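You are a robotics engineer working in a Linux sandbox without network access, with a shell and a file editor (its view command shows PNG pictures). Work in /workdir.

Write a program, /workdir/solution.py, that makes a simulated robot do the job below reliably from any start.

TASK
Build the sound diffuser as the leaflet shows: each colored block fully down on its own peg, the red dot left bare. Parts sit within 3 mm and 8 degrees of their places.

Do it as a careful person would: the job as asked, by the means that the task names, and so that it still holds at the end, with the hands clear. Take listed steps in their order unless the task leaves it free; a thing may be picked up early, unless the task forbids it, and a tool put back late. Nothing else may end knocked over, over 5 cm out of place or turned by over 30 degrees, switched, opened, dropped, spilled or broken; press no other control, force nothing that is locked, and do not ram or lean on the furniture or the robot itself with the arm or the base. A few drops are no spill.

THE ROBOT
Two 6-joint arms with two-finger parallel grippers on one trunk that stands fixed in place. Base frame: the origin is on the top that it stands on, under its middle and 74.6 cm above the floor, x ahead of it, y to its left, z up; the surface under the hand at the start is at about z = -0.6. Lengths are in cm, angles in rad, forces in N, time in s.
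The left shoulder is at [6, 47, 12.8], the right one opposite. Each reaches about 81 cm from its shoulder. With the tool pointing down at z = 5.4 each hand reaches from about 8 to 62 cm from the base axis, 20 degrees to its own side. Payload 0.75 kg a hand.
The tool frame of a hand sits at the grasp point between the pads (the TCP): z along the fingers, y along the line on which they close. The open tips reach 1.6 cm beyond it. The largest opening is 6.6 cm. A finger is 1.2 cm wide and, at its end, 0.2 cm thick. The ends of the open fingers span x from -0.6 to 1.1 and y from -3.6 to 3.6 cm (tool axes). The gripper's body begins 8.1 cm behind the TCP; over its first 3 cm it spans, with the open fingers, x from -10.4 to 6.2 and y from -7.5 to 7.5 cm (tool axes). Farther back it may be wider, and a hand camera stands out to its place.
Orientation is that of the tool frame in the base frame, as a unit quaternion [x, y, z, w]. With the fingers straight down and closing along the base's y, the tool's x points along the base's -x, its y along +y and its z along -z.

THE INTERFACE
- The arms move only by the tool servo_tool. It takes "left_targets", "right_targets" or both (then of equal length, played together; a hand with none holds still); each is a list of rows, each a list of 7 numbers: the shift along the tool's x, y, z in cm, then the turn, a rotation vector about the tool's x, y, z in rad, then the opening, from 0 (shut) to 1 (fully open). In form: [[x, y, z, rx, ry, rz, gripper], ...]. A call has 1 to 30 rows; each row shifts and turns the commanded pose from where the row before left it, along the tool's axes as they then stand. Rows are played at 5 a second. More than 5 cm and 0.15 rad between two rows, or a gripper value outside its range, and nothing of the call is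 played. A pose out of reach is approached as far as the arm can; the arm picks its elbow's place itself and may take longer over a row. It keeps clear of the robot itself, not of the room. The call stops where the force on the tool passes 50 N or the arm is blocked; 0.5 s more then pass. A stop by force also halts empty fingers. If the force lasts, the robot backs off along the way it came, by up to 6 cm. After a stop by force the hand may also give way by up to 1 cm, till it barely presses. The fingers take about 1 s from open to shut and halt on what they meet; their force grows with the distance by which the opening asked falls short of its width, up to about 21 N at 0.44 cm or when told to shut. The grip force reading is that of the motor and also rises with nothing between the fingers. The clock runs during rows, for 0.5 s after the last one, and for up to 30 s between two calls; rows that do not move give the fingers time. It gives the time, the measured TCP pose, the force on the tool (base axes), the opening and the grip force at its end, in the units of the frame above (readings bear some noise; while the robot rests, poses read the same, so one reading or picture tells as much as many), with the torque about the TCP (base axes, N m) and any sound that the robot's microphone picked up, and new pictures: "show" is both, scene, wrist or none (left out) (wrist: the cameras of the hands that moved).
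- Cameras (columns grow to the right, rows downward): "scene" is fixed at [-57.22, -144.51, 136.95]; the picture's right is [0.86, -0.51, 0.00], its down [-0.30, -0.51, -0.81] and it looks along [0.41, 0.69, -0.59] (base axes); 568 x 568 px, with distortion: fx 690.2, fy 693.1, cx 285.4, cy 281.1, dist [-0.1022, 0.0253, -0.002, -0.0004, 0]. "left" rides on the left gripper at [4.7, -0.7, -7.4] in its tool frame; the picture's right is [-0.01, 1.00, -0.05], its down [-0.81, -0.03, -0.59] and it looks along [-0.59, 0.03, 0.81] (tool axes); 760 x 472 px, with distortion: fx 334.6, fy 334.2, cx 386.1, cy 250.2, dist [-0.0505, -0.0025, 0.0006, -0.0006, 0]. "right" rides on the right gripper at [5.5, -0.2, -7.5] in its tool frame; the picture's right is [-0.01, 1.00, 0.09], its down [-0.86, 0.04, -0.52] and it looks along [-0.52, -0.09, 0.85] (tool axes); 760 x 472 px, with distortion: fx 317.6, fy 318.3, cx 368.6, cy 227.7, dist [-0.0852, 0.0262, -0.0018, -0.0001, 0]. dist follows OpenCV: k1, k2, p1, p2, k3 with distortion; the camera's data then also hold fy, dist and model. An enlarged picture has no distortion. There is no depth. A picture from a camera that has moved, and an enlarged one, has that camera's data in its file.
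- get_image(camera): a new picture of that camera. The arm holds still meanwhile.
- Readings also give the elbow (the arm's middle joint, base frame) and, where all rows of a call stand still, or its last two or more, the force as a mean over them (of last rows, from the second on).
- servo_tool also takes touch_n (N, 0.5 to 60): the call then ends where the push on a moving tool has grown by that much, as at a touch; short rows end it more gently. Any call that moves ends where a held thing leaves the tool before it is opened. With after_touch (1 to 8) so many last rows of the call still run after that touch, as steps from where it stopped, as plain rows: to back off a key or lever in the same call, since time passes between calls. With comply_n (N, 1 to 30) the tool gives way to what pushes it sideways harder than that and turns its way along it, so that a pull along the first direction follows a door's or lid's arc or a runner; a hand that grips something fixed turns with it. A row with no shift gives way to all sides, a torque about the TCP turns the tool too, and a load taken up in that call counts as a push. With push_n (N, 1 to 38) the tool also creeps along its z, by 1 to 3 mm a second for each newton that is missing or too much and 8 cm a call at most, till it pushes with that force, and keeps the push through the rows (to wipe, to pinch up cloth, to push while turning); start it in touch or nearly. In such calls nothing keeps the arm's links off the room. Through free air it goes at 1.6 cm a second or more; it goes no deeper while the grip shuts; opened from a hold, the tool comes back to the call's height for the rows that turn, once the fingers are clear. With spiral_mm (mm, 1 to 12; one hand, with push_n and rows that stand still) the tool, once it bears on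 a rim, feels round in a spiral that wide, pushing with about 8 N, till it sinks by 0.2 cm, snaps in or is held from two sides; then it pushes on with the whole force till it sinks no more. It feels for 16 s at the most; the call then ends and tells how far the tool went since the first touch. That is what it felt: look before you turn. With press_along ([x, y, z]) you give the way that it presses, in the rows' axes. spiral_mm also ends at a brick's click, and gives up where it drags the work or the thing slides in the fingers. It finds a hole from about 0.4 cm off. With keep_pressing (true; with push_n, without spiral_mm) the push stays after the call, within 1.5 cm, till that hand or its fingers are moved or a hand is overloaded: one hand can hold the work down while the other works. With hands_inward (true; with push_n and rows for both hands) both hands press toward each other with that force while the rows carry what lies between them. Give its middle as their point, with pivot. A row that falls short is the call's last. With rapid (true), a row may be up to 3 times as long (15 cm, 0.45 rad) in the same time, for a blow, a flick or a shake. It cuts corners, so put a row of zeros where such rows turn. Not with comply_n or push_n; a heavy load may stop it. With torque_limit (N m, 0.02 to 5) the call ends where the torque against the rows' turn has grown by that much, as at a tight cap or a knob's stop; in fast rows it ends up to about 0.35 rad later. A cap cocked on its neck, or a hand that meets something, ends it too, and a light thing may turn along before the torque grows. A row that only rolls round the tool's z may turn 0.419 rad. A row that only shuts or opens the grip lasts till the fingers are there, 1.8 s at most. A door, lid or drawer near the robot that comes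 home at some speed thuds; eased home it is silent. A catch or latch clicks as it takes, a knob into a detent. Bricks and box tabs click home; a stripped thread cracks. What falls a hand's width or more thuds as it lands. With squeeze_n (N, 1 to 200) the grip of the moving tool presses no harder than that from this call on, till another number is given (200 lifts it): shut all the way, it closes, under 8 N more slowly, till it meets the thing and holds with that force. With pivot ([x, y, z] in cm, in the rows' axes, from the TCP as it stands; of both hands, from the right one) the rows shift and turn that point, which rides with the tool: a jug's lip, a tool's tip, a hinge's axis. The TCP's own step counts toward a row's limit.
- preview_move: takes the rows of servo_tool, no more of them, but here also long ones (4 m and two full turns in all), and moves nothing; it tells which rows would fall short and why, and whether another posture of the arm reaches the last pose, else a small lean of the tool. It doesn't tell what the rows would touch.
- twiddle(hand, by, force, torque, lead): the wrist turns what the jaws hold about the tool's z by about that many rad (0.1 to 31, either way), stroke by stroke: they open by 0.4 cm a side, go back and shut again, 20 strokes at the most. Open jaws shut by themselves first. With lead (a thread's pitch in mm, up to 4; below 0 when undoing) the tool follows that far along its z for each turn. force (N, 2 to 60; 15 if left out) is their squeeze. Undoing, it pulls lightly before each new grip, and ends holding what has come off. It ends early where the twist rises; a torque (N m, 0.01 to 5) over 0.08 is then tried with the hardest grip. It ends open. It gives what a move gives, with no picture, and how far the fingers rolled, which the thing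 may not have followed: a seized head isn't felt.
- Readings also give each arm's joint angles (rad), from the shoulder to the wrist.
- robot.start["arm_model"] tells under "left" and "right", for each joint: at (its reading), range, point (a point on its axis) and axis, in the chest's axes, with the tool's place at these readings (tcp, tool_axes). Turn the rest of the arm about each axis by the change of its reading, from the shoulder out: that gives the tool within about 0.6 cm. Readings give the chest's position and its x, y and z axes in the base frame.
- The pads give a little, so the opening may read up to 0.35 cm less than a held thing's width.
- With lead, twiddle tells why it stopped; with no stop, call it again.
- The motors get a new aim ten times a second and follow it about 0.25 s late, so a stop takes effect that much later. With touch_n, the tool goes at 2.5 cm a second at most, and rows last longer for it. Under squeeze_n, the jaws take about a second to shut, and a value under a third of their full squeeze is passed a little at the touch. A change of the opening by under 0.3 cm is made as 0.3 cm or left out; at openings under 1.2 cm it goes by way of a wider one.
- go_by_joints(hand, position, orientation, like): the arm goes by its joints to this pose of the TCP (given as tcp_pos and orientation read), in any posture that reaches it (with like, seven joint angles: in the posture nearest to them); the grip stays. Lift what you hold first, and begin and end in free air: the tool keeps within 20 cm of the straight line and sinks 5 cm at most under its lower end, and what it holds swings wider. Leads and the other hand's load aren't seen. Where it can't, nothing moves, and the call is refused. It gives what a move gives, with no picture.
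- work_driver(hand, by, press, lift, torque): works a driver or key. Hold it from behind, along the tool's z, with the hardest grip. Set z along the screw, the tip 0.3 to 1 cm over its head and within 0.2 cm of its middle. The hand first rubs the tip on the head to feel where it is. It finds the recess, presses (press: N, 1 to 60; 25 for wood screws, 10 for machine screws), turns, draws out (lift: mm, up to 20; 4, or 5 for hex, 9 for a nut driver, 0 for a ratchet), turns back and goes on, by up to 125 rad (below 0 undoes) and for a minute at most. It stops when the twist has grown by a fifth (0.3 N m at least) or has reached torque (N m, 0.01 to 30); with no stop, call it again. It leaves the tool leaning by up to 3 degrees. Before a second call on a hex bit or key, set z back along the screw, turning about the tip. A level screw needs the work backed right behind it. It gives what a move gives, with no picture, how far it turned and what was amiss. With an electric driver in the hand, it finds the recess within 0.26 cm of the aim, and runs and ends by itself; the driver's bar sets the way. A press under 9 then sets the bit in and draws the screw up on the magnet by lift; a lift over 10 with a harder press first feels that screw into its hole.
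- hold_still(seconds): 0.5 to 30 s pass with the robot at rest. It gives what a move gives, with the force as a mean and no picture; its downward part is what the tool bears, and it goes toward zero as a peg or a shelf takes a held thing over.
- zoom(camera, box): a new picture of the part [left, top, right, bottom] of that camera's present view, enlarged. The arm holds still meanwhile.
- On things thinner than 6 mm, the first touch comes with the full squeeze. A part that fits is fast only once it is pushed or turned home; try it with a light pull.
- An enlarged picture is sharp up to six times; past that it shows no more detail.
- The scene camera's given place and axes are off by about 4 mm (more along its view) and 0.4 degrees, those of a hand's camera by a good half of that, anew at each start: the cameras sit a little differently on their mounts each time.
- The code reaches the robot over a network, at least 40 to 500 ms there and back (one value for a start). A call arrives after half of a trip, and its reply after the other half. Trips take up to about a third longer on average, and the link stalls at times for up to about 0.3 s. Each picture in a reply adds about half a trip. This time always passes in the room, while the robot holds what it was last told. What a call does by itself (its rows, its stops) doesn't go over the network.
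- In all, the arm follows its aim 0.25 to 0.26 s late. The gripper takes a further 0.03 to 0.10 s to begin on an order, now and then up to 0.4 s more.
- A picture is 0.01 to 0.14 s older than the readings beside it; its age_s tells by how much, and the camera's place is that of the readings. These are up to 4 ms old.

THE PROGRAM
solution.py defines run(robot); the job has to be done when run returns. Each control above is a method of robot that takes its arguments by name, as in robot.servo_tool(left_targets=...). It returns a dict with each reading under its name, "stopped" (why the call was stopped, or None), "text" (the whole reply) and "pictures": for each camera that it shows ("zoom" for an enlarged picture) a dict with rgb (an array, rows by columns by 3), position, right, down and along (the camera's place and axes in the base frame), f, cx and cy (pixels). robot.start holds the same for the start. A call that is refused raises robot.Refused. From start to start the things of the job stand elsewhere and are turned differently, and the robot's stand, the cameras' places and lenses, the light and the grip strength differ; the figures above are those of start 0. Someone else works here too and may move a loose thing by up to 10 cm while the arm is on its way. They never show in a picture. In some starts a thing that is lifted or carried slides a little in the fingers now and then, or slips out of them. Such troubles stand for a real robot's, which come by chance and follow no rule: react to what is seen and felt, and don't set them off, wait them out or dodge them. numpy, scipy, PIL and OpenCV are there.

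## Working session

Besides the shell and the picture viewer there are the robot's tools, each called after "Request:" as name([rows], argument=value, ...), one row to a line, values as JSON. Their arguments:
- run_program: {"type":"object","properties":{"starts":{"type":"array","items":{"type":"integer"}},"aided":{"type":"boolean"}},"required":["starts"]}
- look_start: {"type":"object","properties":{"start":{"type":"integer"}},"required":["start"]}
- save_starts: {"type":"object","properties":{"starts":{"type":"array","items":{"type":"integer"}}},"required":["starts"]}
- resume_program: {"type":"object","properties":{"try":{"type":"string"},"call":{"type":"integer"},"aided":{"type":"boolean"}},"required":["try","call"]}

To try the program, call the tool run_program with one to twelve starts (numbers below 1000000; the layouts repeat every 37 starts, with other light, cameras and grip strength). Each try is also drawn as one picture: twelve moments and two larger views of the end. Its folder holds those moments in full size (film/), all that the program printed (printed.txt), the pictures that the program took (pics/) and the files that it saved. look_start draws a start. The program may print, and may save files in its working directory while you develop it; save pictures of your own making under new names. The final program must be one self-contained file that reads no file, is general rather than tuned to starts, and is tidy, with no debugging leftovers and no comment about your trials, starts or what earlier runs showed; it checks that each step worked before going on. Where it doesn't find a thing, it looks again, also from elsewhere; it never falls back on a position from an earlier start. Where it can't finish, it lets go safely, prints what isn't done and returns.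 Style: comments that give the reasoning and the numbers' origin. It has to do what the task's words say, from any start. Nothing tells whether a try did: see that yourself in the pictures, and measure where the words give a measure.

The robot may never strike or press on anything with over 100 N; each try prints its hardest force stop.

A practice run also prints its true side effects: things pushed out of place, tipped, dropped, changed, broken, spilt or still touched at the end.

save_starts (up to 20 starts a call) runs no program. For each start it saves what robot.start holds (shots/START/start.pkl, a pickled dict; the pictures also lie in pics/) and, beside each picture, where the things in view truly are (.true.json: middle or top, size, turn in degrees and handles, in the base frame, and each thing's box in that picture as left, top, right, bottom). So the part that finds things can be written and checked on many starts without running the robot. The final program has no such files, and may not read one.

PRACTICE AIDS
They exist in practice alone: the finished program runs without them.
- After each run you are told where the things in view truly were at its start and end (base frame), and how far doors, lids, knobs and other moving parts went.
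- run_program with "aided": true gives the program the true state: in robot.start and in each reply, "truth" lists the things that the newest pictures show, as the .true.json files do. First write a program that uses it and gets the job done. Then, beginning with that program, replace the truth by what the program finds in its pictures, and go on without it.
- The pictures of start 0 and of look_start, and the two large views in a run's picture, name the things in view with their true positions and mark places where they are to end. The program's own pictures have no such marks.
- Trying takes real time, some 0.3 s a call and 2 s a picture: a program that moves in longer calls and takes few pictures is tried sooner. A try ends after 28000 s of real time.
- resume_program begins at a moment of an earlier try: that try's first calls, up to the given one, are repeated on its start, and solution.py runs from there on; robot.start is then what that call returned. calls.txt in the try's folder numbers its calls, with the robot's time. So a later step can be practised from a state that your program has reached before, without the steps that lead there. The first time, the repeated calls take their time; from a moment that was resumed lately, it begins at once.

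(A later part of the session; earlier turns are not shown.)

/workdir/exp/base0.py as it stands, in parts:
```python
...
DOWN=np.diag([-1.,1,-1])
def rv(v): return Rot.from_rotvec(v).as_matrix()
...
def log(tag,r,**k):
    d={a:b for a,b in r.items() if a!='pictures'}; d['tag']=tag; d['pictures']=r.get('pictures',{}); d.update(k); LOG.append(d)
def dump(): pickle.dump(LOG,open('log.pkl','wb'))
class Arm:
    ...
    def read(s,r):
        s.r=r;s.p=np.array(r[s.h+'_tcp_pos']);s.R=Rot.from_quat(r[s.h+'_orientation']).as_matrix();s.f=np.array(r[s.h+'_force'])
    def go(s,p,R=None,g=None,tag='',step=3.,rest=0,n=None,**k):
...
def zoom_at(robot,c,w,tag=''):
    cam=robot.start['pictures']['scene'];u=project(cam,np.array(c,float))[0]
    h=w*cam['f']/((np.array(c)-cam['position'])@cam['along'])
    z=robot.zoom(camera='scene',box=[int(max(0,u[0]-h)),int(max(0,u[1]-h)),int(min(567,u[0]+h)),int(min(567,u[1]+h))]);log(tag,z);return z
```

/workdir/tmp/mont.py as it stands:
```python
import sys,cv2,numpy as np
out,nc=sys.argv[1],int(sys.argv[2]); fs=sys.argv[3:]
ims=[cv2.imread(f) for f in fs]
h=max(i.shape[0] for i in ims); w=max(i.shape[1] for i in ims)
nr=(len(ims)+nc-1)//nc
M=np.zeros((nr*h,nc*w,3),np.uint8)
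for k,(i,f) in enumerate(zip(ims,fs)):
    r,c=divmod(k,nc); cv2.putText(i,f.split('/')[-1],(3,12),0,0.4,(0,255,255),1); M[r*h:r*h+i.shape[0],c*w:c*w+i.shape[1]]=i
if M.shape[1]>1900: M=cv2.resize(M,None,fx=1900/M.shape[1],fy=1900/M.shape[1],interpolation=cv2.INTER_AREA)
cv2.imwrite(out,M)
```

View /workdir/tmp/a.png

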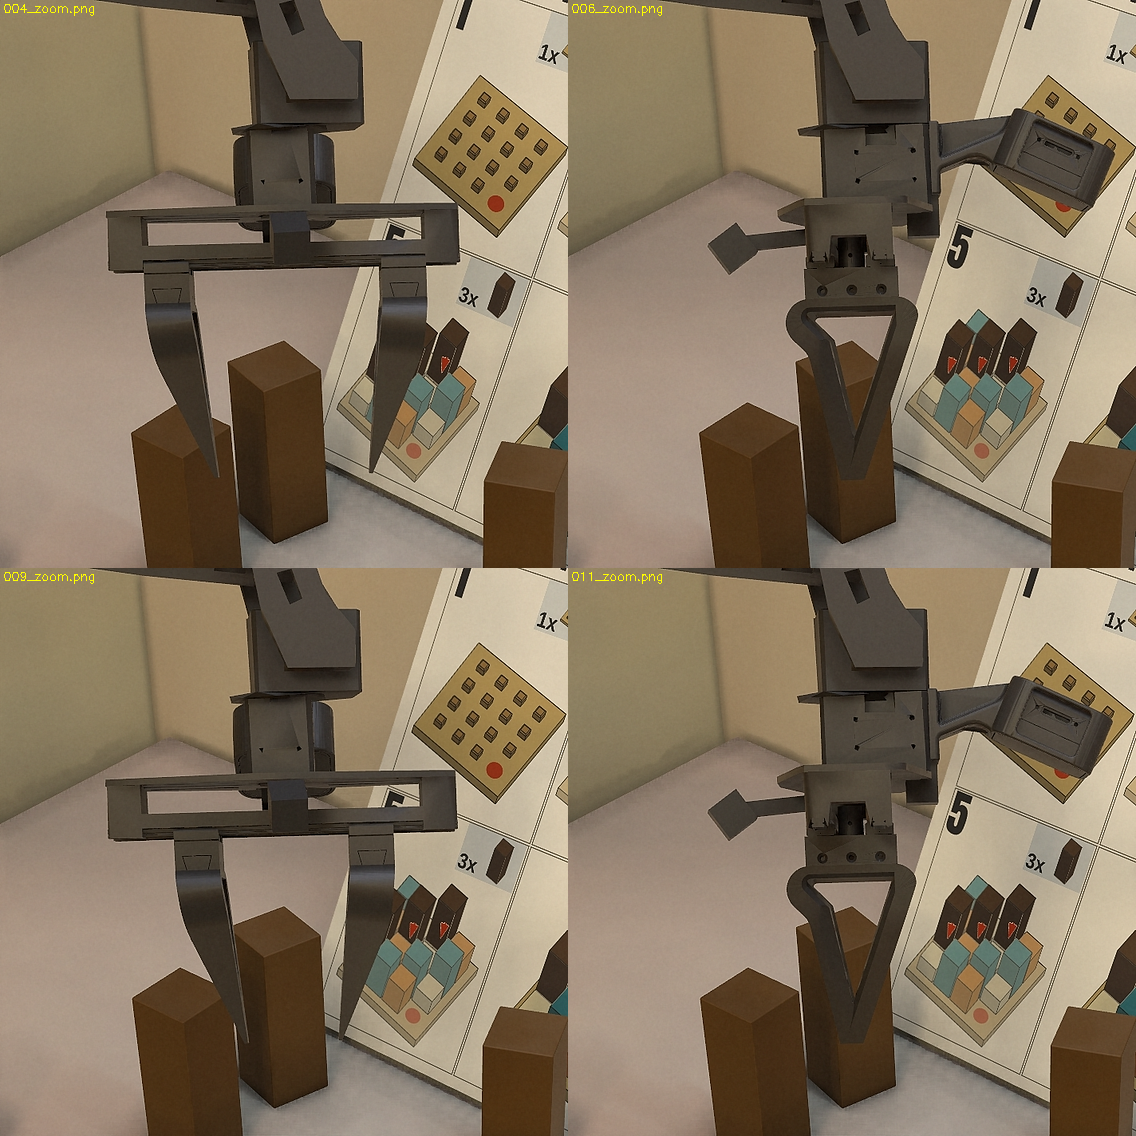

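```bash
cd /workdir; cat > src/10_geometry.py <<'E'
# ---------------------------------------------------------------- poses (4 x 4 matrices)

UP = np.array([0.0, 0.0, 1.0])


def pose(turn=(0, 0, 0), at=(0, 0, 0)):
    """Pose from a rotation (matrix or vector) and a position."""
    T = np.eye(4)
    turn = np.asarray(turn, float)
    T[:3, :3] = turn if turn.ndim == 2 else cv2.Rodrigues(turn)[0]
    T[:3, 3] = at
    return T


def shift(x=0.0, y=0.0, z=0.0):
    return pose(at=(x, y, z))


def inverse(T):
    return pose(T[:3, :3].T, -T[:3, :3].T @ T[:3, 3])


def apply(T, points):
    return np.asarray(points) @ T[:3, :3].T + T[:3, 3]


def difference(A, B):
    """Shift and rotation vector, in the outer axes, that lead from pose B to pose A."""
    return np.r_[A[:3, 3] - B[:3, 3], Rotation.from_matrix(A[:3, :3] @ B[:3, :3].T).as_rotvec()]


def moved(T, step):
    """The pose T after a step as difference() gives it."""
    return pose(pose(step[3:])[:3, :3] @ T[:3, :3], T[:3, 3] + step[:3])


def yaw_of(T):
    return np.arctan2(T[1, 0], T[0, 0])


def wrap(angle, period=2 * np.pi):
    return (angle + period / 2) % period - period / 2


def unit(v):
    return v / (norm(v, axis=-1, keepdims=True) + 1e-12)
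E
cat > exp/vis0.py <<'E'
import numpy as np, cv2, pickle, json, itertools
from numpy.linalg import norm
from scipy.spatial.transform import Rotation
from scipy.optimize import least_squares
np.set_printoptions(precision=3,suppress=True,linewidth=170)
exec(open('/workdir/src/10_geometry.py').read())
class View:
    def __init__(s,d):
        s.rgb=d['rgb'];s.T=pose(Rotation.from_matrix(np.array([d['right'],d['down'],d['along']]).T).as_matrix(),d['position']);s.T0=s.T.copy()
        s.f=np.array([d['f'],d.get('fy',d['f'])]);s.c=np.array([d['cx'],d['cy']]);s.k=np.array(d.get('dist',np.zeros(5)))
        s.img=cv2.GaussianBlur(s.rgb.astype(np.float32),(0,0),0.7)
    def project(s,P,T=None):
        q=apply(inverse(s.T if T is None else T),P);z=np.maximum(q[...,2],.1);x=q[...,0]/z;y=q[...,1]/z;d=s.k
        r2=np.minimum(x*x+y*y,4);k=1+d[0]*r2+d[1]*r2*r2
        return np.stack([x*k+2*d[2]*x*y+d[3]*(r2+2*x*x),y*k+d[2]*(r2+2*y*y)+2*d[3]*x*y],-1)*s.f+s.c
def load(f):
    d=json.load(open(f[:-4]+'.json'));d['rgb']=cv2.imread(f)[...,::-1].copy();return View(d)
EDGES=[(a,sb,sc) for a in range(3) for sb in(-1,1) for sc in(-1,1)]
def samples(v,boxes,sp=8):
    I=[];U=[];A=[]
    for i,(T,h) in enumerate(boxes):
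        e=apply(inverse(T),v.T[:3,3])/h
        for a,sb,sc in EDGES:
            b,c=(a+1)%3,(a+2)%3
            if e[b]*sb<1 and e[c]*sc<1: continue
            m=np.zeros(3);m[b]=sb;m[c]=sc;d=np.eye(3)[a]
            u=v.project(apply(T,np.array([m-d,m+d])*h));n=int(np.clip(norm(u[0]-u[1])/sp,1,40))
            for t in (np.arange(n)+.5)/n*2-1: I.append(i);U.append(m+d*t*.9);A.append(T[:3,a])
    I=np.array(I);U=np.array(U);A=np.array(A);P=pts(boxes,I,U);ok=np.ones(len(P),bool)
    for i,(T,h) in enumerate(boxes):
        o=apply(inverse(T),v.T[:3,3]);D=apply(inverse(T),P)-o+1e-9
        t1=(-h-o)/D;t2=(h-o)/D;a=np.minimum(t1,t2).max(1);b=np.maximum(t1,t2).min(1)
        ok&=~((a<b)&(a<.998)&(b>0)&(I!=i))
    u=v.project(P);H,W=v.rgb.shape[:2];ok&=(u>4).all(1)&(u[:,0]<W-5)&(u[:,1]<H-5)
    if hasattr(v,'mask'):
        ui=np.clip(u.astype(int),0,[W-1,H-1]);ok&=v.mask[ui[:,1],ui[:,0]]==0
    t=unit(v.project(P+A*.01)-u)
    return I[ok],U[ok],u[ok],t[ok]
def pts(boxes,I,U):
    Ts=np.array([b[0] for b in boxes]);hs=np.array([b[1] for b in boxes])
    return np.einsum('nij,nj->ni',Ts[I,:3,:3],U*hs[I])+Ts[I,:3,3]
def search(v,u,t,L):
    n=np.stack([-t[:,1],t[:,0]],1);o=np.arange(-L-1,L+1.1,.5)
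    g=(u[:,None,None]+o[None,:,None,None]*n[:,None,None]+np.array([-2,0,2.])[None,None,:,None]*t[:,None,None]).astype(np.float32)
    pr=cv2.remap(v.img,g.reshape(len(u),-1,2),None,cv2.INTER_LINEAR,borderMode=cv2.BORDER_REPLICATE).reshape(len(u),len(o),3,3).mean(2)
    m=norm(pr[:,2:]-pr[:,:-2],axis=2);o=o[1:-1]
    pk=(m[:,1:-1]>=m[:,2:])&(m[:,1:-1]>m[:,:-2])&(m[:,1:-1]>3)
    sc=pk*np.sqrt(m[:,1:-1])*np.exp(-.5*(o[1:-1]/(L*.5))**2);j=sc.argmax(1)+1;r=np.arange(len(u))
    a,b,c=m[r,j-1],m[r,j],m[r,j+1];off=o[j]+.25*(a-c)/np.minimum(a-2*b+c,-1e-6)
    return u+n*off[:,None],n,sc.max(1)>0
def fit(views,model,x,prior,Ls=(10,6,4,2,2)):
    for L in Ls:
        boxes,Ts=model(x);M=[]
        for v,T in zip(views,Ts):
            v.T=T;I,U,u,t=samples(v,boxes);m,n,ok=search(v,u,t,L);M.append((I[ok],U[ok],m[ok],n[ok]))
        def res(x):
            boxes,Ts=model(x)
            return np.concatenate([((v.project(pts(boxes,I,U),T)-m)*n).sum(1) for v,T,(I,U,m,n) in zip(views,Ts,M)])
        r=res(x)
        for k in range(2):
            w=1/np.sqrt(1+(r/(L/4))**2)
            x=least_squares(lambda x:np.r_[res(x)*w,prior(x)],x,method='lm',max_nfev=4*len(x)).x;r=res(x)
    for v,T in zip(views,model(x)[1]): v.T=T
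    return x,np.median(abs(r)),len(r)
def draw(v,boxes,f=None,z=1):
    im=cv2.resize(v.rgb[...,::-1],None,fx=z,fy=z);I,U,u,t=samples(v,boxes,4)
    for p in u: cv2.circle(im,tuple(np.round((p+.5)*z-.5).astype(int)),1 if z>1 else 0,(0,255,0),-1)
    if f: cv2.imwrite(f,im)
    return im
def panel_boxes(T,s,W=19.8,th=2.1,pitch=4.3,pw=1.5,ph=1.2,dot=(1.5,-1.5)):
    B=[(T@shift(0,0,th*s/2),np.array([W,W,th])*s/2)]
    for i in(-1.5,-.5,.5,1.5):
        for j in(-1.5,-.5,.5,1.5):
            if (i,j)!=dot:B.append((T@shift(i*pitch*s,j*pitch*s,(th+ph/2)*s),np.array([pw,pw,ph])*s/2))
    return B
HT=dict(cream=3.5,orange=6.,teal=8.5,brown=11.)
def truth(st):
    th={}
    for c in ['scene','left','right']:
        for t in json.load(open(f'/workdir/shots/{st%37}/pics/000_{c}.true.json'))['things']: th[(t['name'],tuple(t['centre']))]=t
    th=[t for t in th.values() if 'block' in t['name'] or 'panel' in t['name']];p=[t for t in th if 'panel' in t['name']][0]
    s=p['size'][0]/19.8;z0=np.mean([t['centre'][2]-HT[t['name'].split()[0]]*s/2 for t in th if t is not p])
    return s,z0,pose((0,0,np.radians(p['yaw'])),(*p['centre'][:2],z0)),[(t['name'].split()[0],pose((0,0,np.radians(t['yaw'])),(*t['centre'][:2],z0))) for t in th if t is not p]
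def block_box(c,T,s,w=4.): return (T@shift(0,0,HT[c]*s/2),np.array([w,w,HT[c]])*s/2)
E
cat > tmp/g1.py <<'E'
exec(open('exp/vis0.py').read())
s,z0,P,B=truth(20)
vs=[load(f'runs/003_start20/pics/00{i}_zoom.png') for i in(3,5)]
def model(x): return panel_boxes(P,s,19.8,x[6],x[7],x[8],x[9])+[block_box(c,T,s) for c,T in B],[moved(v.T0,x[:6]) for v in vs]
x=np.r_[np.zeros(6),2.,4.3,1.5,1.3]
a=np.hstack([draw(v,model(x)[0]) for v in vs])
x,m,n=fit(vs,model,x,lambda x:x[:6]/[.4,.4,.4,.007,.007,.007],(20,14,10,6,4,2,2));print(x,m,n)
cv2.imwrite('tmp/a.png',np.vstack([a,np.hstack([draw(v,model(x)[0]) for v in vs])]))
E
python3 tmp/g1.py
```

```text
[-0.31   0.421  0.637 -0.001 -0.001  0.001  1.862  4.306  1.677  0.282] 0.6313716441378521 994
```

View /workdir/tmp/a.png

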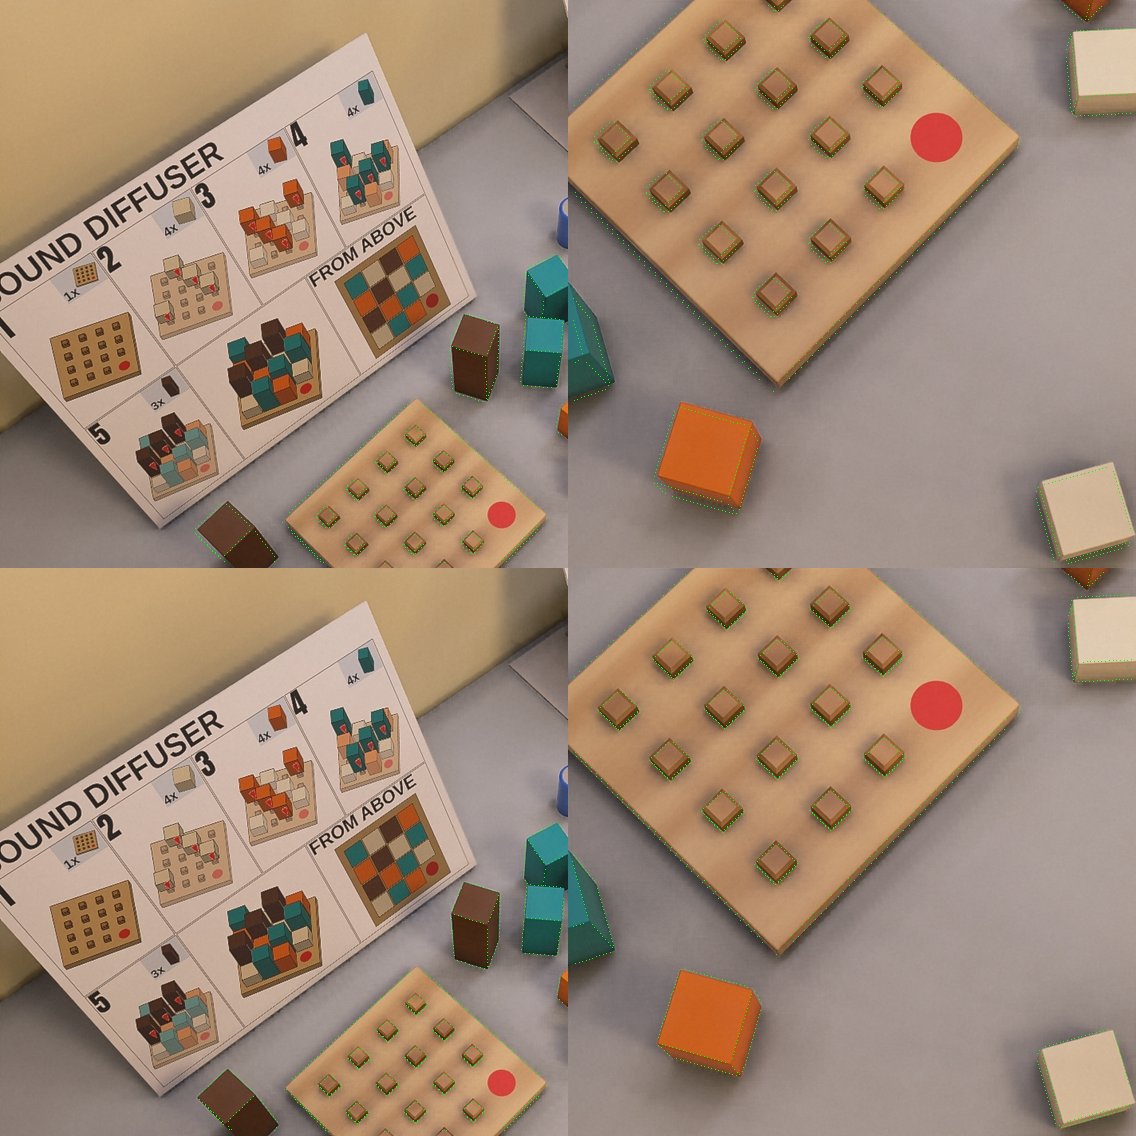

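```bash
cd /workdir; cat exp/base0.py - > solution.py <<'E'
def wz(robot,r,h,c,w,tag):
    cam=r['pictures'][h];u=project(cam,np.array(c,float))[0];k=w*cam['f']/((np.array(c)-cam['position'])@cam['along'])
    log(tag,robot.zoom(camera=h,box=[int(max(0,u[0]-k*1.6)),int(max(0,u[1]-k)),int(min(759,u[0]+k*1.6)),int(min(471,u[1]+k))]))
def run(robot):
    log('start',robot.start)
    L=Arm(robot,'left');R=Arm(robot,'right')
    R.go([30,-60,32],DOWN)
    zoom_at(robot,[23,16,2],7,'pegs')
    r=L.go([26,13.7,8],DOWN,show='wrist',tag='pegs')
    wz(robot,r,'left',[27,13.7,2],2.5,'pegs');wz(robot,r,'left',[34,13.7,2],2.5,'pegs')
    Q=rv([0,0,np.radians(7)])@DOWN
    L.go([26,13.7,15]);L.go([15.2,27.6,15],Q,show='wrist');L.go([15.2,27.6,9],show='wrist');L.go([15.2,27.6,5],show='wrist')
    r=L.go(L.cp,g=0,rest=3,show='wrist');print(r['text'])
    L.go([15.2,27.6,15],show='wrist')
    L.go([26,13.7,11],DOWN,show='wrist',tag='held')
    Q=rv([-1.35,0,0])@rv([0,0,-np.pi/2])@DOWN
    L.go([20,13,25],Q,show='wrist')
    r=R.go([20,-3,22],rv([1.35,0,0])@rv([0,0,np.pi/2])@DOWN,show='both')
    wz(robot,r,'right',L.p+5*L.R[:,2],4,'hole')
    L.go([15.2,27.6,15],rv([0,0,np.radians(7)])@DOWN);L.go([15.2,27.6,5]);L.go(L.cp,g=1,rest=2);L.go([15.2,27.6,15])
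    dump()
E
```

```text
(no output)
```

Request:
run_program(starts=[13])

```text
start 13: the program ran to its end; ended at 41 s after 19 calls; force stops 0; side effects: none; picture: runs/005_start13/film.png
truly, at the start (base frame, cm): diffuser panel middle [29.3, 13.7, 1.4], turned -88.0 degrees; cream block middle [12.8, 11.3, 1.5], turned -24.0 degrees; cream block middle [4.6, -10.2, 1.5], turned -174.0 degrees; cream block middle [9.8, -1.7, 1.5], turned 109.0 degrees; cream block middle [5.3, 33.4, 1.5], turned -171.0 degrees; orange block middle [15.2, 27.6, 2.7], turned -173.0 degrees; orange block middle [37.3, -2.8, 2.7], turned -75.0 degrees; orange block middle [27.7, -10.8, 2.7], turned -7.0 degrees; orange block middle [22.6, 41.1, 2.7], turned -7.0 degrees; teal block middle [40.9, -18.1, 3.9], turned 135.0 degrees; teal block middle [15.4, -10.8, 3.9], turned 105.0 degrees; teal block middle [40.2, -8.4, 3.9], turned -106.0 degrees; teal block middle [26.3, -2.6, 3.9], turned -121.0 degrees; brown block middle [42.8, 15.9, 5.0], turned 26.0 degrees; brown block middle [40.9, 32.6, 5.0], turned -103.0 degrees; brown block middle [33.2, 32.0, 5.0], turned -87.0 degrees
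truly, at the end (base frame, cm): diffuser panel middle [29.3, 13.7, 1.4], turned -88.0 degrees; cream block middle [12.8, 11.3, 1.5], turned -24.0 degrees; cream block middle [4.6, -10.2, 1.5], turned -174.0 degrees; cream block middle [9.8, -1.7, 1.5], turned 109.0 degrees; cream block middle [5.3, 33.4, 1.5], turned -171.0 degrees; orange block middle [15.1, 27.7, 2.7], turned -174.0 degrees; orange block middle [37.3, -2.8, 2.7], turned -75.0 degrees; orange block middle [27.7, -10.8, 2.7], turned -7.0 degrees; orange block middle [22.6, 41.1, 2.7], turned -7.0 degrees; teal block middle [40.9, -18.1, 3.9], turned 135.0 degrees; teal block middle [15.4, -10.8, 3.9], turned 105.0 degrees; teal block middle [40.2, -8.4, 3.9], turned -106.0 degrees; teal block middle [26.3, -2.6, 3.9], turned -121.0 degrees; brown block middle [42.8, 15.9, 5.0], turned 26.0 degrees; brown block middle [40.9, 32.6, 5.0], turned -103.0 degrees; brown block middle [33.2, 32.0, 5.0], turned -87.0 degrees
 4.5 cmd [ 30. -60.  32.] err [-0.2  -0.11 -0.64] [ 1.26  0.46 -0.11] F [-6.7  4.1 -9.4] 6.6 
pegs 7.3 cmd [26.  13.7  8. ] err [ 0.18 -0.02  0.46] [-0.11  0.    0.23] F [ 1.5 -1.1  4.6] 6.6 
 9.8 cmd [26.  13.7 15. ] err [ 0.09  0.15 -0.89] [1.03 0.46 0.11] F [ 0.2 -0.9 -5.2] 6.6 
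 11.8 cmd [15.2 27.6 15. ] err [ 0.23 -0.22  0.02] [-0.09 -0.46 -0.  ] F [ 4.3 -6.7  1.5] 6.6 
 13.2 cmd [15.2 27.6  9. ] err [ 0.13 -0.04  0.27] [-0.19 -0.59 -0.23] F [ 0.6 -1.2  5.2] 6.6 
 14.6 cmd [15.2 27.6  5. ] err [ 0.24 -0.15  0.29] [-0.19 -0.59 -0.23] F [-0.9 -2.1  5. ] 6.6 
 16.7 cmd [15.2 27.6  5. ] err [ 0.23 -0.1   0.17] [-0.3  -0.71 -0.23] F [ 1.9 -5.9  4.6] 3.72 
time: 16.7
left_tcp_pos: [15.43, 27.5, 5.17]
left_orientation: [-0.059, 0.998, -0.003, 0.006]
left_force: [1.9, -5.9, 4.6]
left_mean force: [1.13, -4.08, 4.54]
left_wrist_torque: [0.36, 0.19, 0.06]
left_grip_width: 3.72
left_finger_force: 26.3
left_joint angles: [1.127, -0.274, 0.0, 2.496, -0.01, 0.911, 1.251]
left_elbow: [5.01, 49.21, 43.29]
right_tcp_pos: [29.84, -60.16, 31.38]
right_orientation: [0.0, 1.0, 0.011, -0.004]
right_force: [-6.3, 4.6, -8.5]
right_mean force: [-6.78, 4.54, -9.1]
right_wrist_torque: [-0.27, -0.23, -0.04]
right_grip_width: 6.6
right_finger_force: 0.1
right_joint angles: [-0.515, -0.239, 0.0, 1.541, 0.016, 1.859, -0.511]
right_elbow: [4.8, -46.3, 43.4]
left joints allow a turn about the tool's z of: [4.189, -1.745]
chest position: [-0.0, -0.01, 12.8]
chest axes: [[1.0, 0.0, 0.0], [0.0, 1.0, 0.0], [0.0, 0.0, 1.0]]
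 18.5 cmd [15.2 27.6 15. ] err [ 0.08  0.23 -0.54] [ 0.59 -0.19 -0.  ] F [ 1.4 -2.4 -6.7] 3.72 
held 20.9 cmd [26.  13.7 11. ] err [-0.13  0.16  0.  ] [ 0.34 -0.34  0.11] F [-5.1  8.6 -2.6] 3.72 
 25.3 cmd [20. 13. 25.] err [-0.05  0.05  0.29] [ 0.16 -0.78  0.32] F [-1.9 -2.   5.4] 3.72 
 30.3 cmd [20. -3. 22.] err [-0.05 -0.44 -0.11] [-0.5   0.14 -0.3 ] F [-4.2 -8.2  0.4] 6.6 
 35.5 cmd [15.2 27.6 15. ] err [ 0.03  0.18 -0.16] [-0.07 -0.81 -0.35] F [-2.5  5.2 -4.6] 3.72 
 37.1 cmd [15.2 27.6  5. ] err [ 0.1  -0.08  0.39] [-0.42 -0.71 -0.12] F [ 0.4 -1.1  4.4] 3.72 
 38.9 cmd [15.2 27.6  5. ] err [ 0.13 -0.03  0.25] [-0.31 -0.59 -0.12] F [0.3 0.7 1.7] 6.6 
 40.5 cmd [15.2 27.6 15. ] err [ 0.1   0.24 -0.46] [ 0.7  -0.19 -0.  ] F [ 0.5 -1.  -5.3] 6.6
```

```bash
cd /workdir; d=$(ls -d runs/*start13 | tail -1); ls $d/pics/*.png | xargs -n1 basename | tr '\n' ' '; python3 tmp/mont.py tmp/a.png 2 $(ls $d/pics/*zoom.png | tail -3) $(ls $d/pics/*left.png | tail -2 | head -1)
```

```text
000_left.png 000_right.png 000_scene.png 002_zoom.png 003_left.png 005_zoom.png 006_zoom.png 008_left.png 009_left.png 011_left.png 012_left.png 013_left.png 015_left.png 016_left.png 018_right.png 018_scene.png 019_zoom.png 
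```

View /workdir/tmp/a.png

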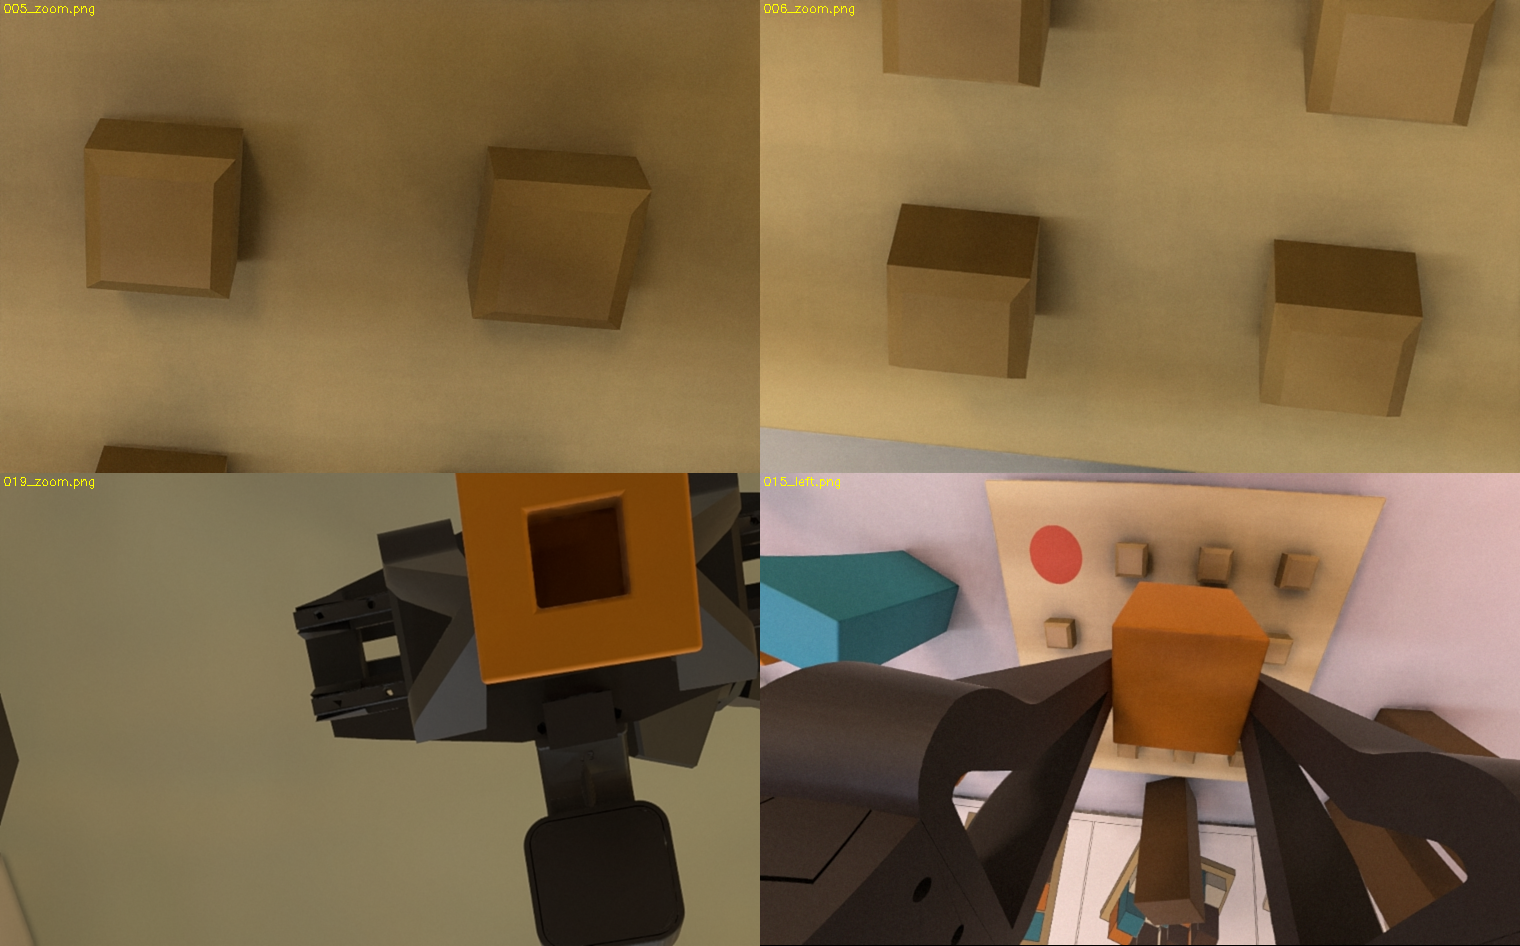

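```bash
cd /workdir; cat > tmp/g2.py <<'E'
exec(open('exp/vis0.py').read())
s,z0,P,B=truth(13)
v1,v2=[load(f'runs/005_start13/pics/00{i}_zoom.png') for i in(5,6)]
# hand-picked corners: view, peg (ix,iy) in world order, corner signs (x,y), level, pixel
O=[(v1,-.5,-.5,-1,-1,0,100,119),(v1,-.5,-.5,-1,1,0,243,128),(v1,-.5,-.5,-1,-1,1,84,149),(v1,-.5,-.5,-1,1,1,236,159),(v1,-.5,-.5,1,-1,1,87,287),(v1,-.5,-.5,1,1,1,229,298),(v1,-.5,-.5,-1,1,2,214,182),(v1,-.5,-.5,1,1,2,210,288),(v1,-.5,-.5,1,-1,2,100,280),
(v1,-.5,.5,-1,-1,0,489,146),(v1,-.5,.5,-1,1,0,636,156),(v1,-.5,.5,-1,1,1,650,188),(v1,-.5,.5,1,1,1,620,329),(v1,-.5,.5,1,-1,1,473,318),(v1,-.5,.5,-1,1,2,631,211),(v1,-.5,.5,1,1,2,608,319),
(v2,1.5,-.5,-1,-1,0,142,204),(v2,1.5,-.5,-1,1,0,280,217),(v2,1.5,-.5,-1,-1,1,127,264),(v2,1.5,-.5,-1,1,1,271,278),(v2,1.5,-.5,1,1,1,265,378),(v2,1.5,-.5,1,-1,1,129,364),(v2,1.5,-.5,-1,1,2,251,302),(v2,1.5,-.5,1,1,2,247,378),
(v2,1.5,.5,-1,-1,0,514,239),(v2,1.5,.5,-1,1,0,655,253),(v2,1.5,.5,-1,1,1,662,317),(v2,1.5,.5,-1,-1,1,515,302),(v2,1.5,.5,1,1,1,640,417),(v2,1.5,.5,-1,1,2,643,341)]
def res(x):
    r=[]
    for v,i,j,a,b,l,u,w in O:
        hw=[x[6],x[6],x[7]][l]/2;z=[3.3-x[9],3.3-x[9]+x[8],3.3][l]
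        X=apply(P@pose((0,0,np.pi/2)),np.array([i*4.3+a*hw,j*4.3+b*hw,z])*s)
        r+=list(v.project(X,moved(v.T0,x[:6]))-[u,w])
    return np.r_[r,x[:3]*.5]
o=least_squares(res,np.r_[np.zeros(6),1.6,1.3,1.,1.3]);print(o.x,np.std(o.fun))
E
python3 tmp/g2.py
```

```text
[ 0.406  0.073 -0.177  0.02  -0.014 -0.024  1.601  1.214  0.987  1.181] 0.5575131197435832
```

```bash
cd /workdir; cat > tmp/g3.py <<'E'
exec(open('exp/vis0.py').read())
out=[]
for st,h in((1,'left'),(8,'left'),(18,'right'),(9,'right')):
    d=pickle.load(open(f'shots/{st}/start.pkl','rb'));v=View(d['pictures'][h]);T=pose(Rotation.from_quat(d[h+'_orientation']).as_matrix(),d[h+'_tcp_pos'])
    im=(255*(v.rgb[...,::-1]/255.)**.5).astype(np.uint8).copy()
    S=[(1.6,-.25,.8,0,.2),(-4.4,-2.3,2.7,.4,2.55)]
    for sg in(1,-1):
        C=[np.array([[x,sg*(3.3+y),z] for x,y in((x0,y0),(x1,y0),(x1,y1),(x0,y1))]) for z,x0,x1,y0,y1 in S]
        for k in range(4):
            for u in v.project(apply(T,np.linspace(C[0][k],C[1][k],25))): cv2.circle(im,tuple(np.round(u).astype(int)),1,[(0,0,255),(0,255,0),(255,0,0),(0,255,255)][k],-1)
    out.append(im)
cv2.imwrite('tmp/a.png',np.vstack([np.hstack(out[:2]),np.hstack(out[2:])]))
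E
python3 tmp/g3.py
```

```text
(no output)
```

View /workdir/tmp/a.png

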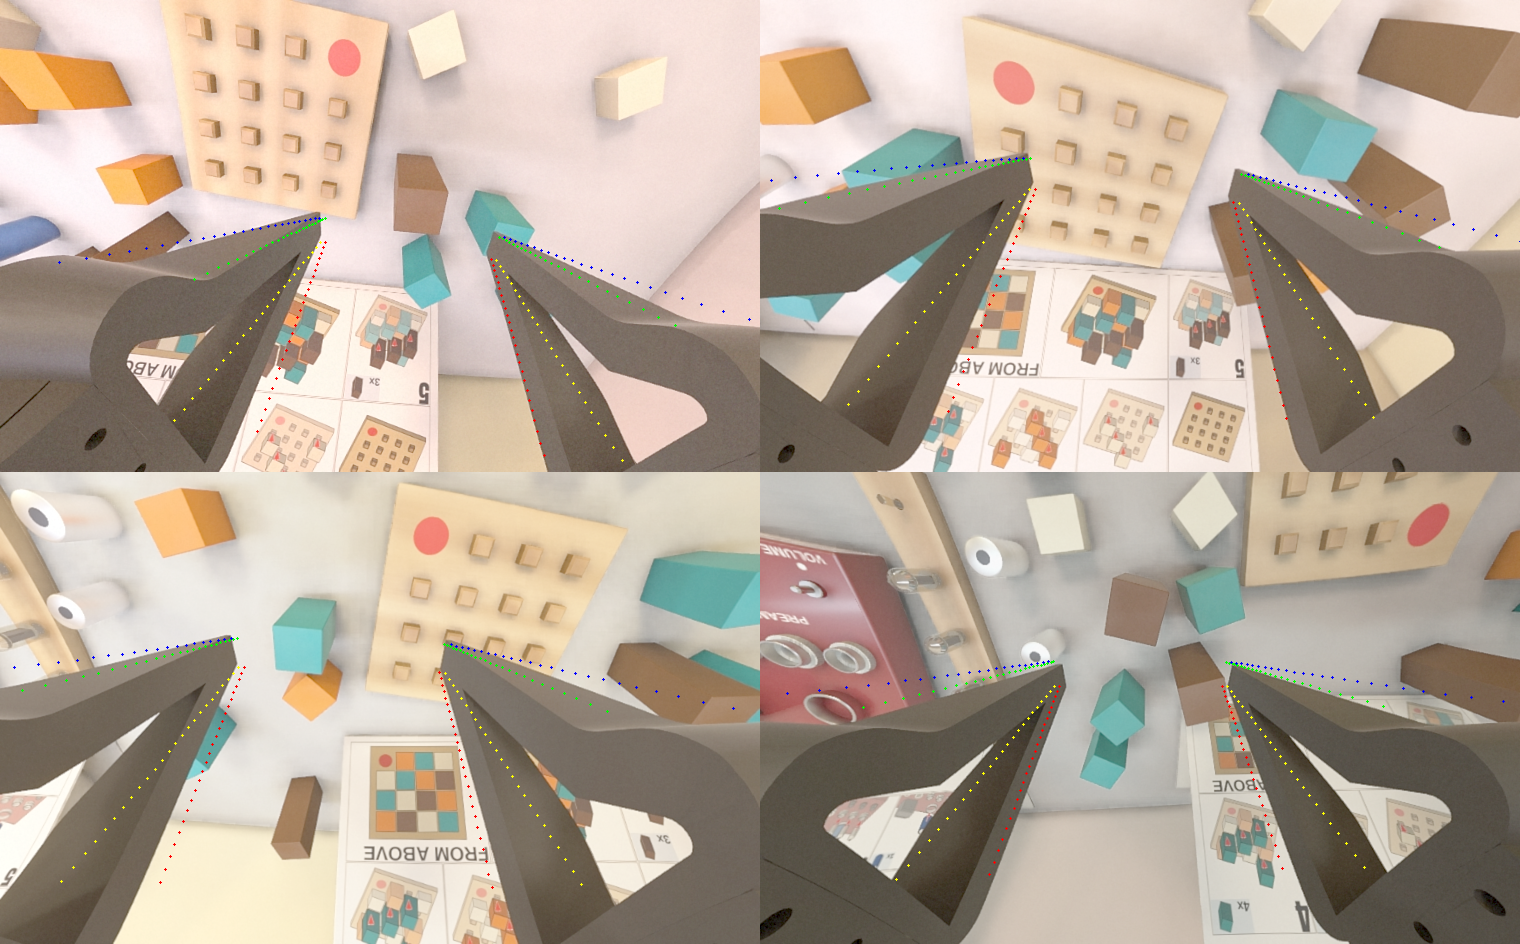

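```bash
cd /workdir; cat >> exp/vis0.py <<'E'
def chamfer(v):
    im=cv2.GaussianBlur(v.rgb.astype(np.float32),(0,0),1.);gx=cv2.Sobel(im,-1,1,0)/4;gy=cv2.Sobel(im,-1,0,1)/4
    a=(gx*gx).sum(2);b=(gy*gy).sum(2);c=(gx*gy).sum(2);th=.5*np.arctan2(2*c,a-b);m=np.sqrt(a+b)/(im.mean(2)+60)*2000
    e=cv2.Canny((m*np.cos(th)).astype(np.int16),(m*np.sin(th)).astype(np.int16),70,140,L2gradient=True)>0
    v.D=np.array([cv2.distanceTransform((~(e&(abs(wrap(th-k*np.pi/12,np.pi))<.3))).astype(np.uint8),cv2.DIST_L2,3) for k in range(12)]);v.e=e
def cscore(v,u,t,sig):
    H,W=v.rgb.shape[:2];k=np.round((np.arctan2(t[...,1],t[...,0])+np.pi/2)/(np.pi/12)).astype(int)%12
    ui=np.round(u).astype(int);ok=(ui>=0).all(-1)&(ui[...,0]<W)&(ui[...,1]<H);ui=np.clip(ui,0,[W-1,H-1])
    return (ok*np.exp(-.5*(v.D[k,ui[...,1],ui[...,0]]/sig)**2)).mean(-1)
def cem(v,P,t,sig,pivot=None,its=(8,6,4,3,2,1.5),N=1500):
    rng=np.random.default_rng(0);mu=np.zeros(6);C=np.diag(np.square(sig));pv=v.T[:3,3] if pivot is None else pivot
    for s in its:
        X=rng.multivariate_normal(mu,C,N);Q=P[None]-X[:,None,:3]-np.cross(X[:,None,3:],(P-pv)[None])
        sc=cscore(v,v.project(Q),t[None],s);E=X[np.argsort(-sc)[:N//30]];mu=E[:10].mean(0);C=np.cov(E.T)*1.2
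    D=pose(mu[3:],pv+mu[:3])@shift(*-pv);v.T=D@v.T;return sc.max()
def fmask(v,Ttool,g,grow=8):
    m=np.zeros(v.rgb.shape[:2],np.uint8)
    for sg in(1,-1):
        a=v.project(apply(Ttool,np.linspace([3.,sg*(g/2+2.55),-4.4],[.9,sg*(g/2),1.6],12)));b=v.project(apply(Ttool,np.linspace([-.25,sg*g/2,1.6],[-2.3,sg*(g/2+.4),-4.4],12)))
        poly=np.vstack([a,b,[b[-1]+5*(b[-1]-b[0])],[[380+sg*3000,3000]],[a[0]+5*(a[0]-a[-1])]]);cv2.fillPoly(m,[poly.astype(np.int32)],1)
    v.mask=cv2.dilate(m,np.ones((2*grow+1,)*2,np.uint8))
def tool(d,h): return pose(Rotation.from_quat(d[h+'_orientation']).as_matrix(),d[h+'_tcp_pos'])
E
cat > tmp/g4.py <<'E'
exec(open('exp/vis0.py').read())
def lines(x,g=6.6):
    L=[]
    for sg in(1,-1):
        f=lambda a,b,z:[a,sg*(g/2+b),z]
        L+=[np.linspace(f(x[0],x[1],1.6),f(x[2],x[3],-1.5),14)[1:],np.linspace(f(x[4],x[5],1.6),f(x[6],x[7],-4.),16)[1:],np.linspace(f(x[4],x[5],1.6),f(x[0],x[5],1.6),5)[1:-1]]
    return np.vstack(L),np.vstack([np.gradient(l,axis=0) for l in L])
x=np.array([.85,.2,1.75,1.4,-.25,0,-2.15,.4]);V=[]
for st in range(40):
    d=pickle.load(open(f'shots/{st}/start.pkl','rb'))
    for h in('left','right'):
        v=View(d['pictures'][h]);v.T=inverse(tool(d,h))@v.T;v.T0=v.T.copy();chamfer(v)
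        P,A=lines(x);t=unit(v.project(P+A*.01)-v.project(P));v.sc=cem(v,P,t,[.2,.2,.2,.004,.004,.004]);del v.D;V.append(v)
print(np.sort([v.sc for v in V])[:10])
for L in(5,3,2,2):
    M=[];P,A=lines(x)
    for v in V:
        u=v.project(P);t=unit(v.project(P+A*.01)-u);m,n,ok=search(v,u,t,L);ok&=(u>3).all(1)&(u<[757,469]).all(1);M.append((m,n*ok[:,None]))
    def res(y):
        P,_=lines(y[:8]);E=y[8:].reshape(-1,6)
        return np.concatenate([((v.project(P,moved(v.T0,e))-m)*n).sum(1) for v,e,(m,n) in zip(V,E,M)]+[(E/[.2,.2,.2,.004,.004,.004]).ravel()*.3])
    o=least_squares(res,np.r_[x,np.ravel([difference(v.T,v.T0) for v in V])],loss='soft_l1',f_scale=.5,max_nfev=8,x_scale='jac');x=o.x[:8];E=o.x[8:].reshape(-1,6)
    for v,e in zip(V,E):v.T=moved(v.T0,e)
    print(x,np.median(abs(o.fun)),E.mean(0),E.std(0))
pickle.dump([v.T for v in V],open('tmp/mounts.pkl','wb'))
E
time python3 tmp/g4.py
cat > tmp/g5.py <<'E'
exec(open('exp/vis0.py').read())
s,z0,P,B=truth(13);mount=pickle.load(open('tmp/mounts.pkl','rb'))[26]
LG=[d for f in('004','005') for d in pickle.load(open(f'runs/{f}_start13/log.pkl','rb')) if 'left' in d['pictures'] and d['left_grip_width']>6]
V=[];ims=[]
for d in LG:
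    v=View(d['pictures']['left']);T=tool(d,'left');v.T=T@mount;fmask(v,T,6.6);chamfer(v)
    boxes=panel_boxes(P,s,th=2.1,pw=1.6,ph=1.)+[block_box(c,Q,s) for c,Q in B]
    I,U,u,t=samples(v,boxes,14);sc=cem(v,pts(boxes,I,U),t,[.4,.4,.4,.04,.04,.04],T[:3,3]);T1=v.T.copy();del v.D
    x,m,n=fit([v],lambda x:(boxes,[moved(T1,x)]),np.zeros(6),lambda x:x,(4,3,2))
    e=difference(v.T@inverse(mount),T);print(d['tag'],np.array(d['left_joint angles'])[[0,1,3,4,5,6]].round(2),e[:3].round(2),np.degrees(e[3:]).round(2),np.degrees(T[:3,:3].T@e[3:]).round(2),round(sc,2),round(m,2),n);V.append(v)
V=V[:16];T1=[v.T.copy() for v in V]
def model(x): return panel_boxes(P,s,x[0],x[1],4.3,x[2],x[3])+[block_box(c,Q@pose((0,0,e[2]),(e[0],e[1],0)),s,x[4]) for (c,Q),e in zip(B,x[5:50].reshape(-1,3))],[moved(T,e) for T,e in zip(T1,x[50:].reshape(-1,6))]
x,m,n=fit(V,model,np.r_[19.8,2.1,1.6,1,4,np.zeros(45+6*len(V))],lambda x:x[5:]*3,(3,2,2));print(x[:5],m,n,x[5:50].reshape(-1,3).std(0))
cv2.imwrite('tmp/a.png',draw(V[2],model(x)[0],z=2))
E
time python3 tmp/g5.py
```

```text
[0.46  0.544 0.545 0.551 0.556 0.561 0.579 0.584 0.589 0.592]
[ 0.872  0.443  1.706  1.228 -0.226 -0.049 -2.116  0.414] 0.2877893001264657 [-0.106  0.057  0.483 -0.001  0.003 -0.002] [0.216 0.204 0.226 0.007 0.012 0.008]
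[ 0.879  0.444  1.699  1.221 -0.226 -0.053 -2.113  0.415] 0.24539626019081667 [-0.106  0.057  0.484 -0.001  0.003 -0.002] [0.215 0.204 0.222 0.007 0.012 0.008]
[ 0.941  0.197  1.641  1.325 -0.223 -0.058 -2.1    0.418] 0.09984091137821974 [-0.096  0.068  0.456 -0.001  0.001 -0.001] [0.192 0.207 0.228 0.007 0.006 0.008]
[ 0.947  0.18   1.635  1.323 -0.217 -0.061 -2.098  0.42 ] 0.08329306293142473 [-0.094  0.07   0.449 -0.001  0.    -0.001] [0.19  0.202 0.227 0.006 0.005 0.009]
start [ 0.67 -0.01  1.42  0.    1.75  0.67] [0.13 0.18 0.53] [ 1.07 -0.42 -1.35] [-1.08 -0.43  1.33] 0.85 0.4 422
home [0.98 0.14 1.65 0.   1.35 0.98] [0.05 0.07 0.56] [ 1.07 -0.77 -1.74] [-1.06 -0.76  1.74] 0.82 0.46 517
cal [ 1.04  0.16  1.8  -0.01  1.18  1.04] [0.1  0.06 0.54] [ 1.39 -0.78 -1.71] [-1.38 -0.77  1.73] 0.8 0.42 469
cal [0.8  0.38 1.26 0.28 1.78 0.82] [0.23 0.08 0.45] [ 0.8  -0.88 -1.45] [-1.3  -0.88  1.02] 0.8 0.5 534
cal [ 0.96  0.12  1.87 -0.    1.17 -0.04] [0.07 0.2  0.6 ] [ 1.34 -0.91 -1.8 ] [-1.52  0.63  1.78] 0.84 0.43 489
cal [ 0.96  0.51  1.05 -0.02  1.98 -0.03] [ 0.31 -0.22  0.61] [ 1.35 -0.41 -1.34] [-1.51  0.91  0.83] 0.83 0.42 552
cal [ 0.87  0.19  1.78 -0.01  1.19 -1.13] [0.15 0.22 0.53] [ 1.14 -0.91 -1.83] [-0.37  1.44  1.81] 0.85 0.41 641
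cal [ 1.13  0.35  1.3  -0.31  1.75 -0.88] [ 0.1  -0.19  0.64] [ 1.4  -0.83 -1.5 ] [-0.74  1.62  1.32] 0.83 0.43 626
cal [ 0.88  0.29  1.61 -0.01  1.24 -2.12] [0.22 0.13 0.52] [ 1.4  -0.8  -1.81] [1.25 0.99 1.82] 0.82 0.42 512
cal [ 1.18  0.08  1.7  -0.41  1.29 -1.72] [ 0.03 -0.08  0.65] [ 1.51 -1.1  -1.66] [0.59 1.32 2.05] 0.83 0.4 604
cal [ 0.91  0.12  1.84 -0.    1.18 -0.6 ] [0.1  0.2  0.58] [ 1.39 -0.88 -1.88] [-0.97  1.32  1.89] 0.86 0.39 543
cal [ 1.06  0.46  1.12 -0.18  1.92 -0.48] [ 0.18 -0.17  0.58] [ 1.18 -0.57 -1.35] [-1.12  1.13  0.99] 0.81 0.48 542
cal [1.04 0.3  1.62 0.   1.24 2.05] [0.19 0.03 0.53] [ 0.93 -0.61 -1.72] [ 0.03 -1.14  1.7 ] 0.86 0.39 488
cal [0.73 0.1  1.67 0.4  1.33 1.65] [0.2  0.23 0.38] [ 0.86 -0.76 -1.7 ] [-0.47 -1.14  1.64] 0.84 0.43 526
cal [ 1.04  0.16  1.79 -0.    1.19  1.05] [0.1  0.03 0.53] [ 1.5  -0.7  -1.82] [-1.48 -0.7   1.83] 0.81 0.42 463
cal [0.8  0.37 1.26 0.28 1.78 0.82] [0.22 0.11 0.42] [ 0.78 -0.8  -1.49] [-1.29 -0.81  1.08] 0.8 0.49 539
start [ 0.67 -0.01  1.42  0.    1.75  0.67] [0.13 0.18 0.53] [ 1.07 -0.42 -1.35] [-1.08 -0.43  1.33] 0.85 0.4 422
pegs [1.03 0.2  1.81 0.   1.13 1.03] [0.11 0.07 0.57] [ 1.4  -0.75 -1.82] [-1.4  -0.76  1.82] 0.78 0.43 420
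 [ 1.13 -0.44  2.26 -0.01  1.31  1.25] [0.26 0.08 0.56] [ 1.14 -0.83 -1.81] [-1.02 -0.96  1.83] 0.78 0.39 305
 [ 1.13 -0.37  2.41 -0.01  1.09  1.25] [0.21 0.07 0.66] [ 1.48 -0.46 -1.74] [-1.4  -0.62  1.76] 0.85 0.4 279
 [ 1.13 -0.28  2.49 -0.01  0.92  1.25] [0.1  0.11 0.64] [ 1.61 -0.79 -1.9 ] [-1.49 -0.96  1.92] 0.84 0.43 244
[19.681  2.094  1.614  1.043  3.949] 0.20414346295885197 8435 [0.131 0.111 0.014]
real	0m58.218s
user	1m3.701s
sys	0m1.488s

real	0m22.567s
user	0m22.866s
sys	0m0.520s
```

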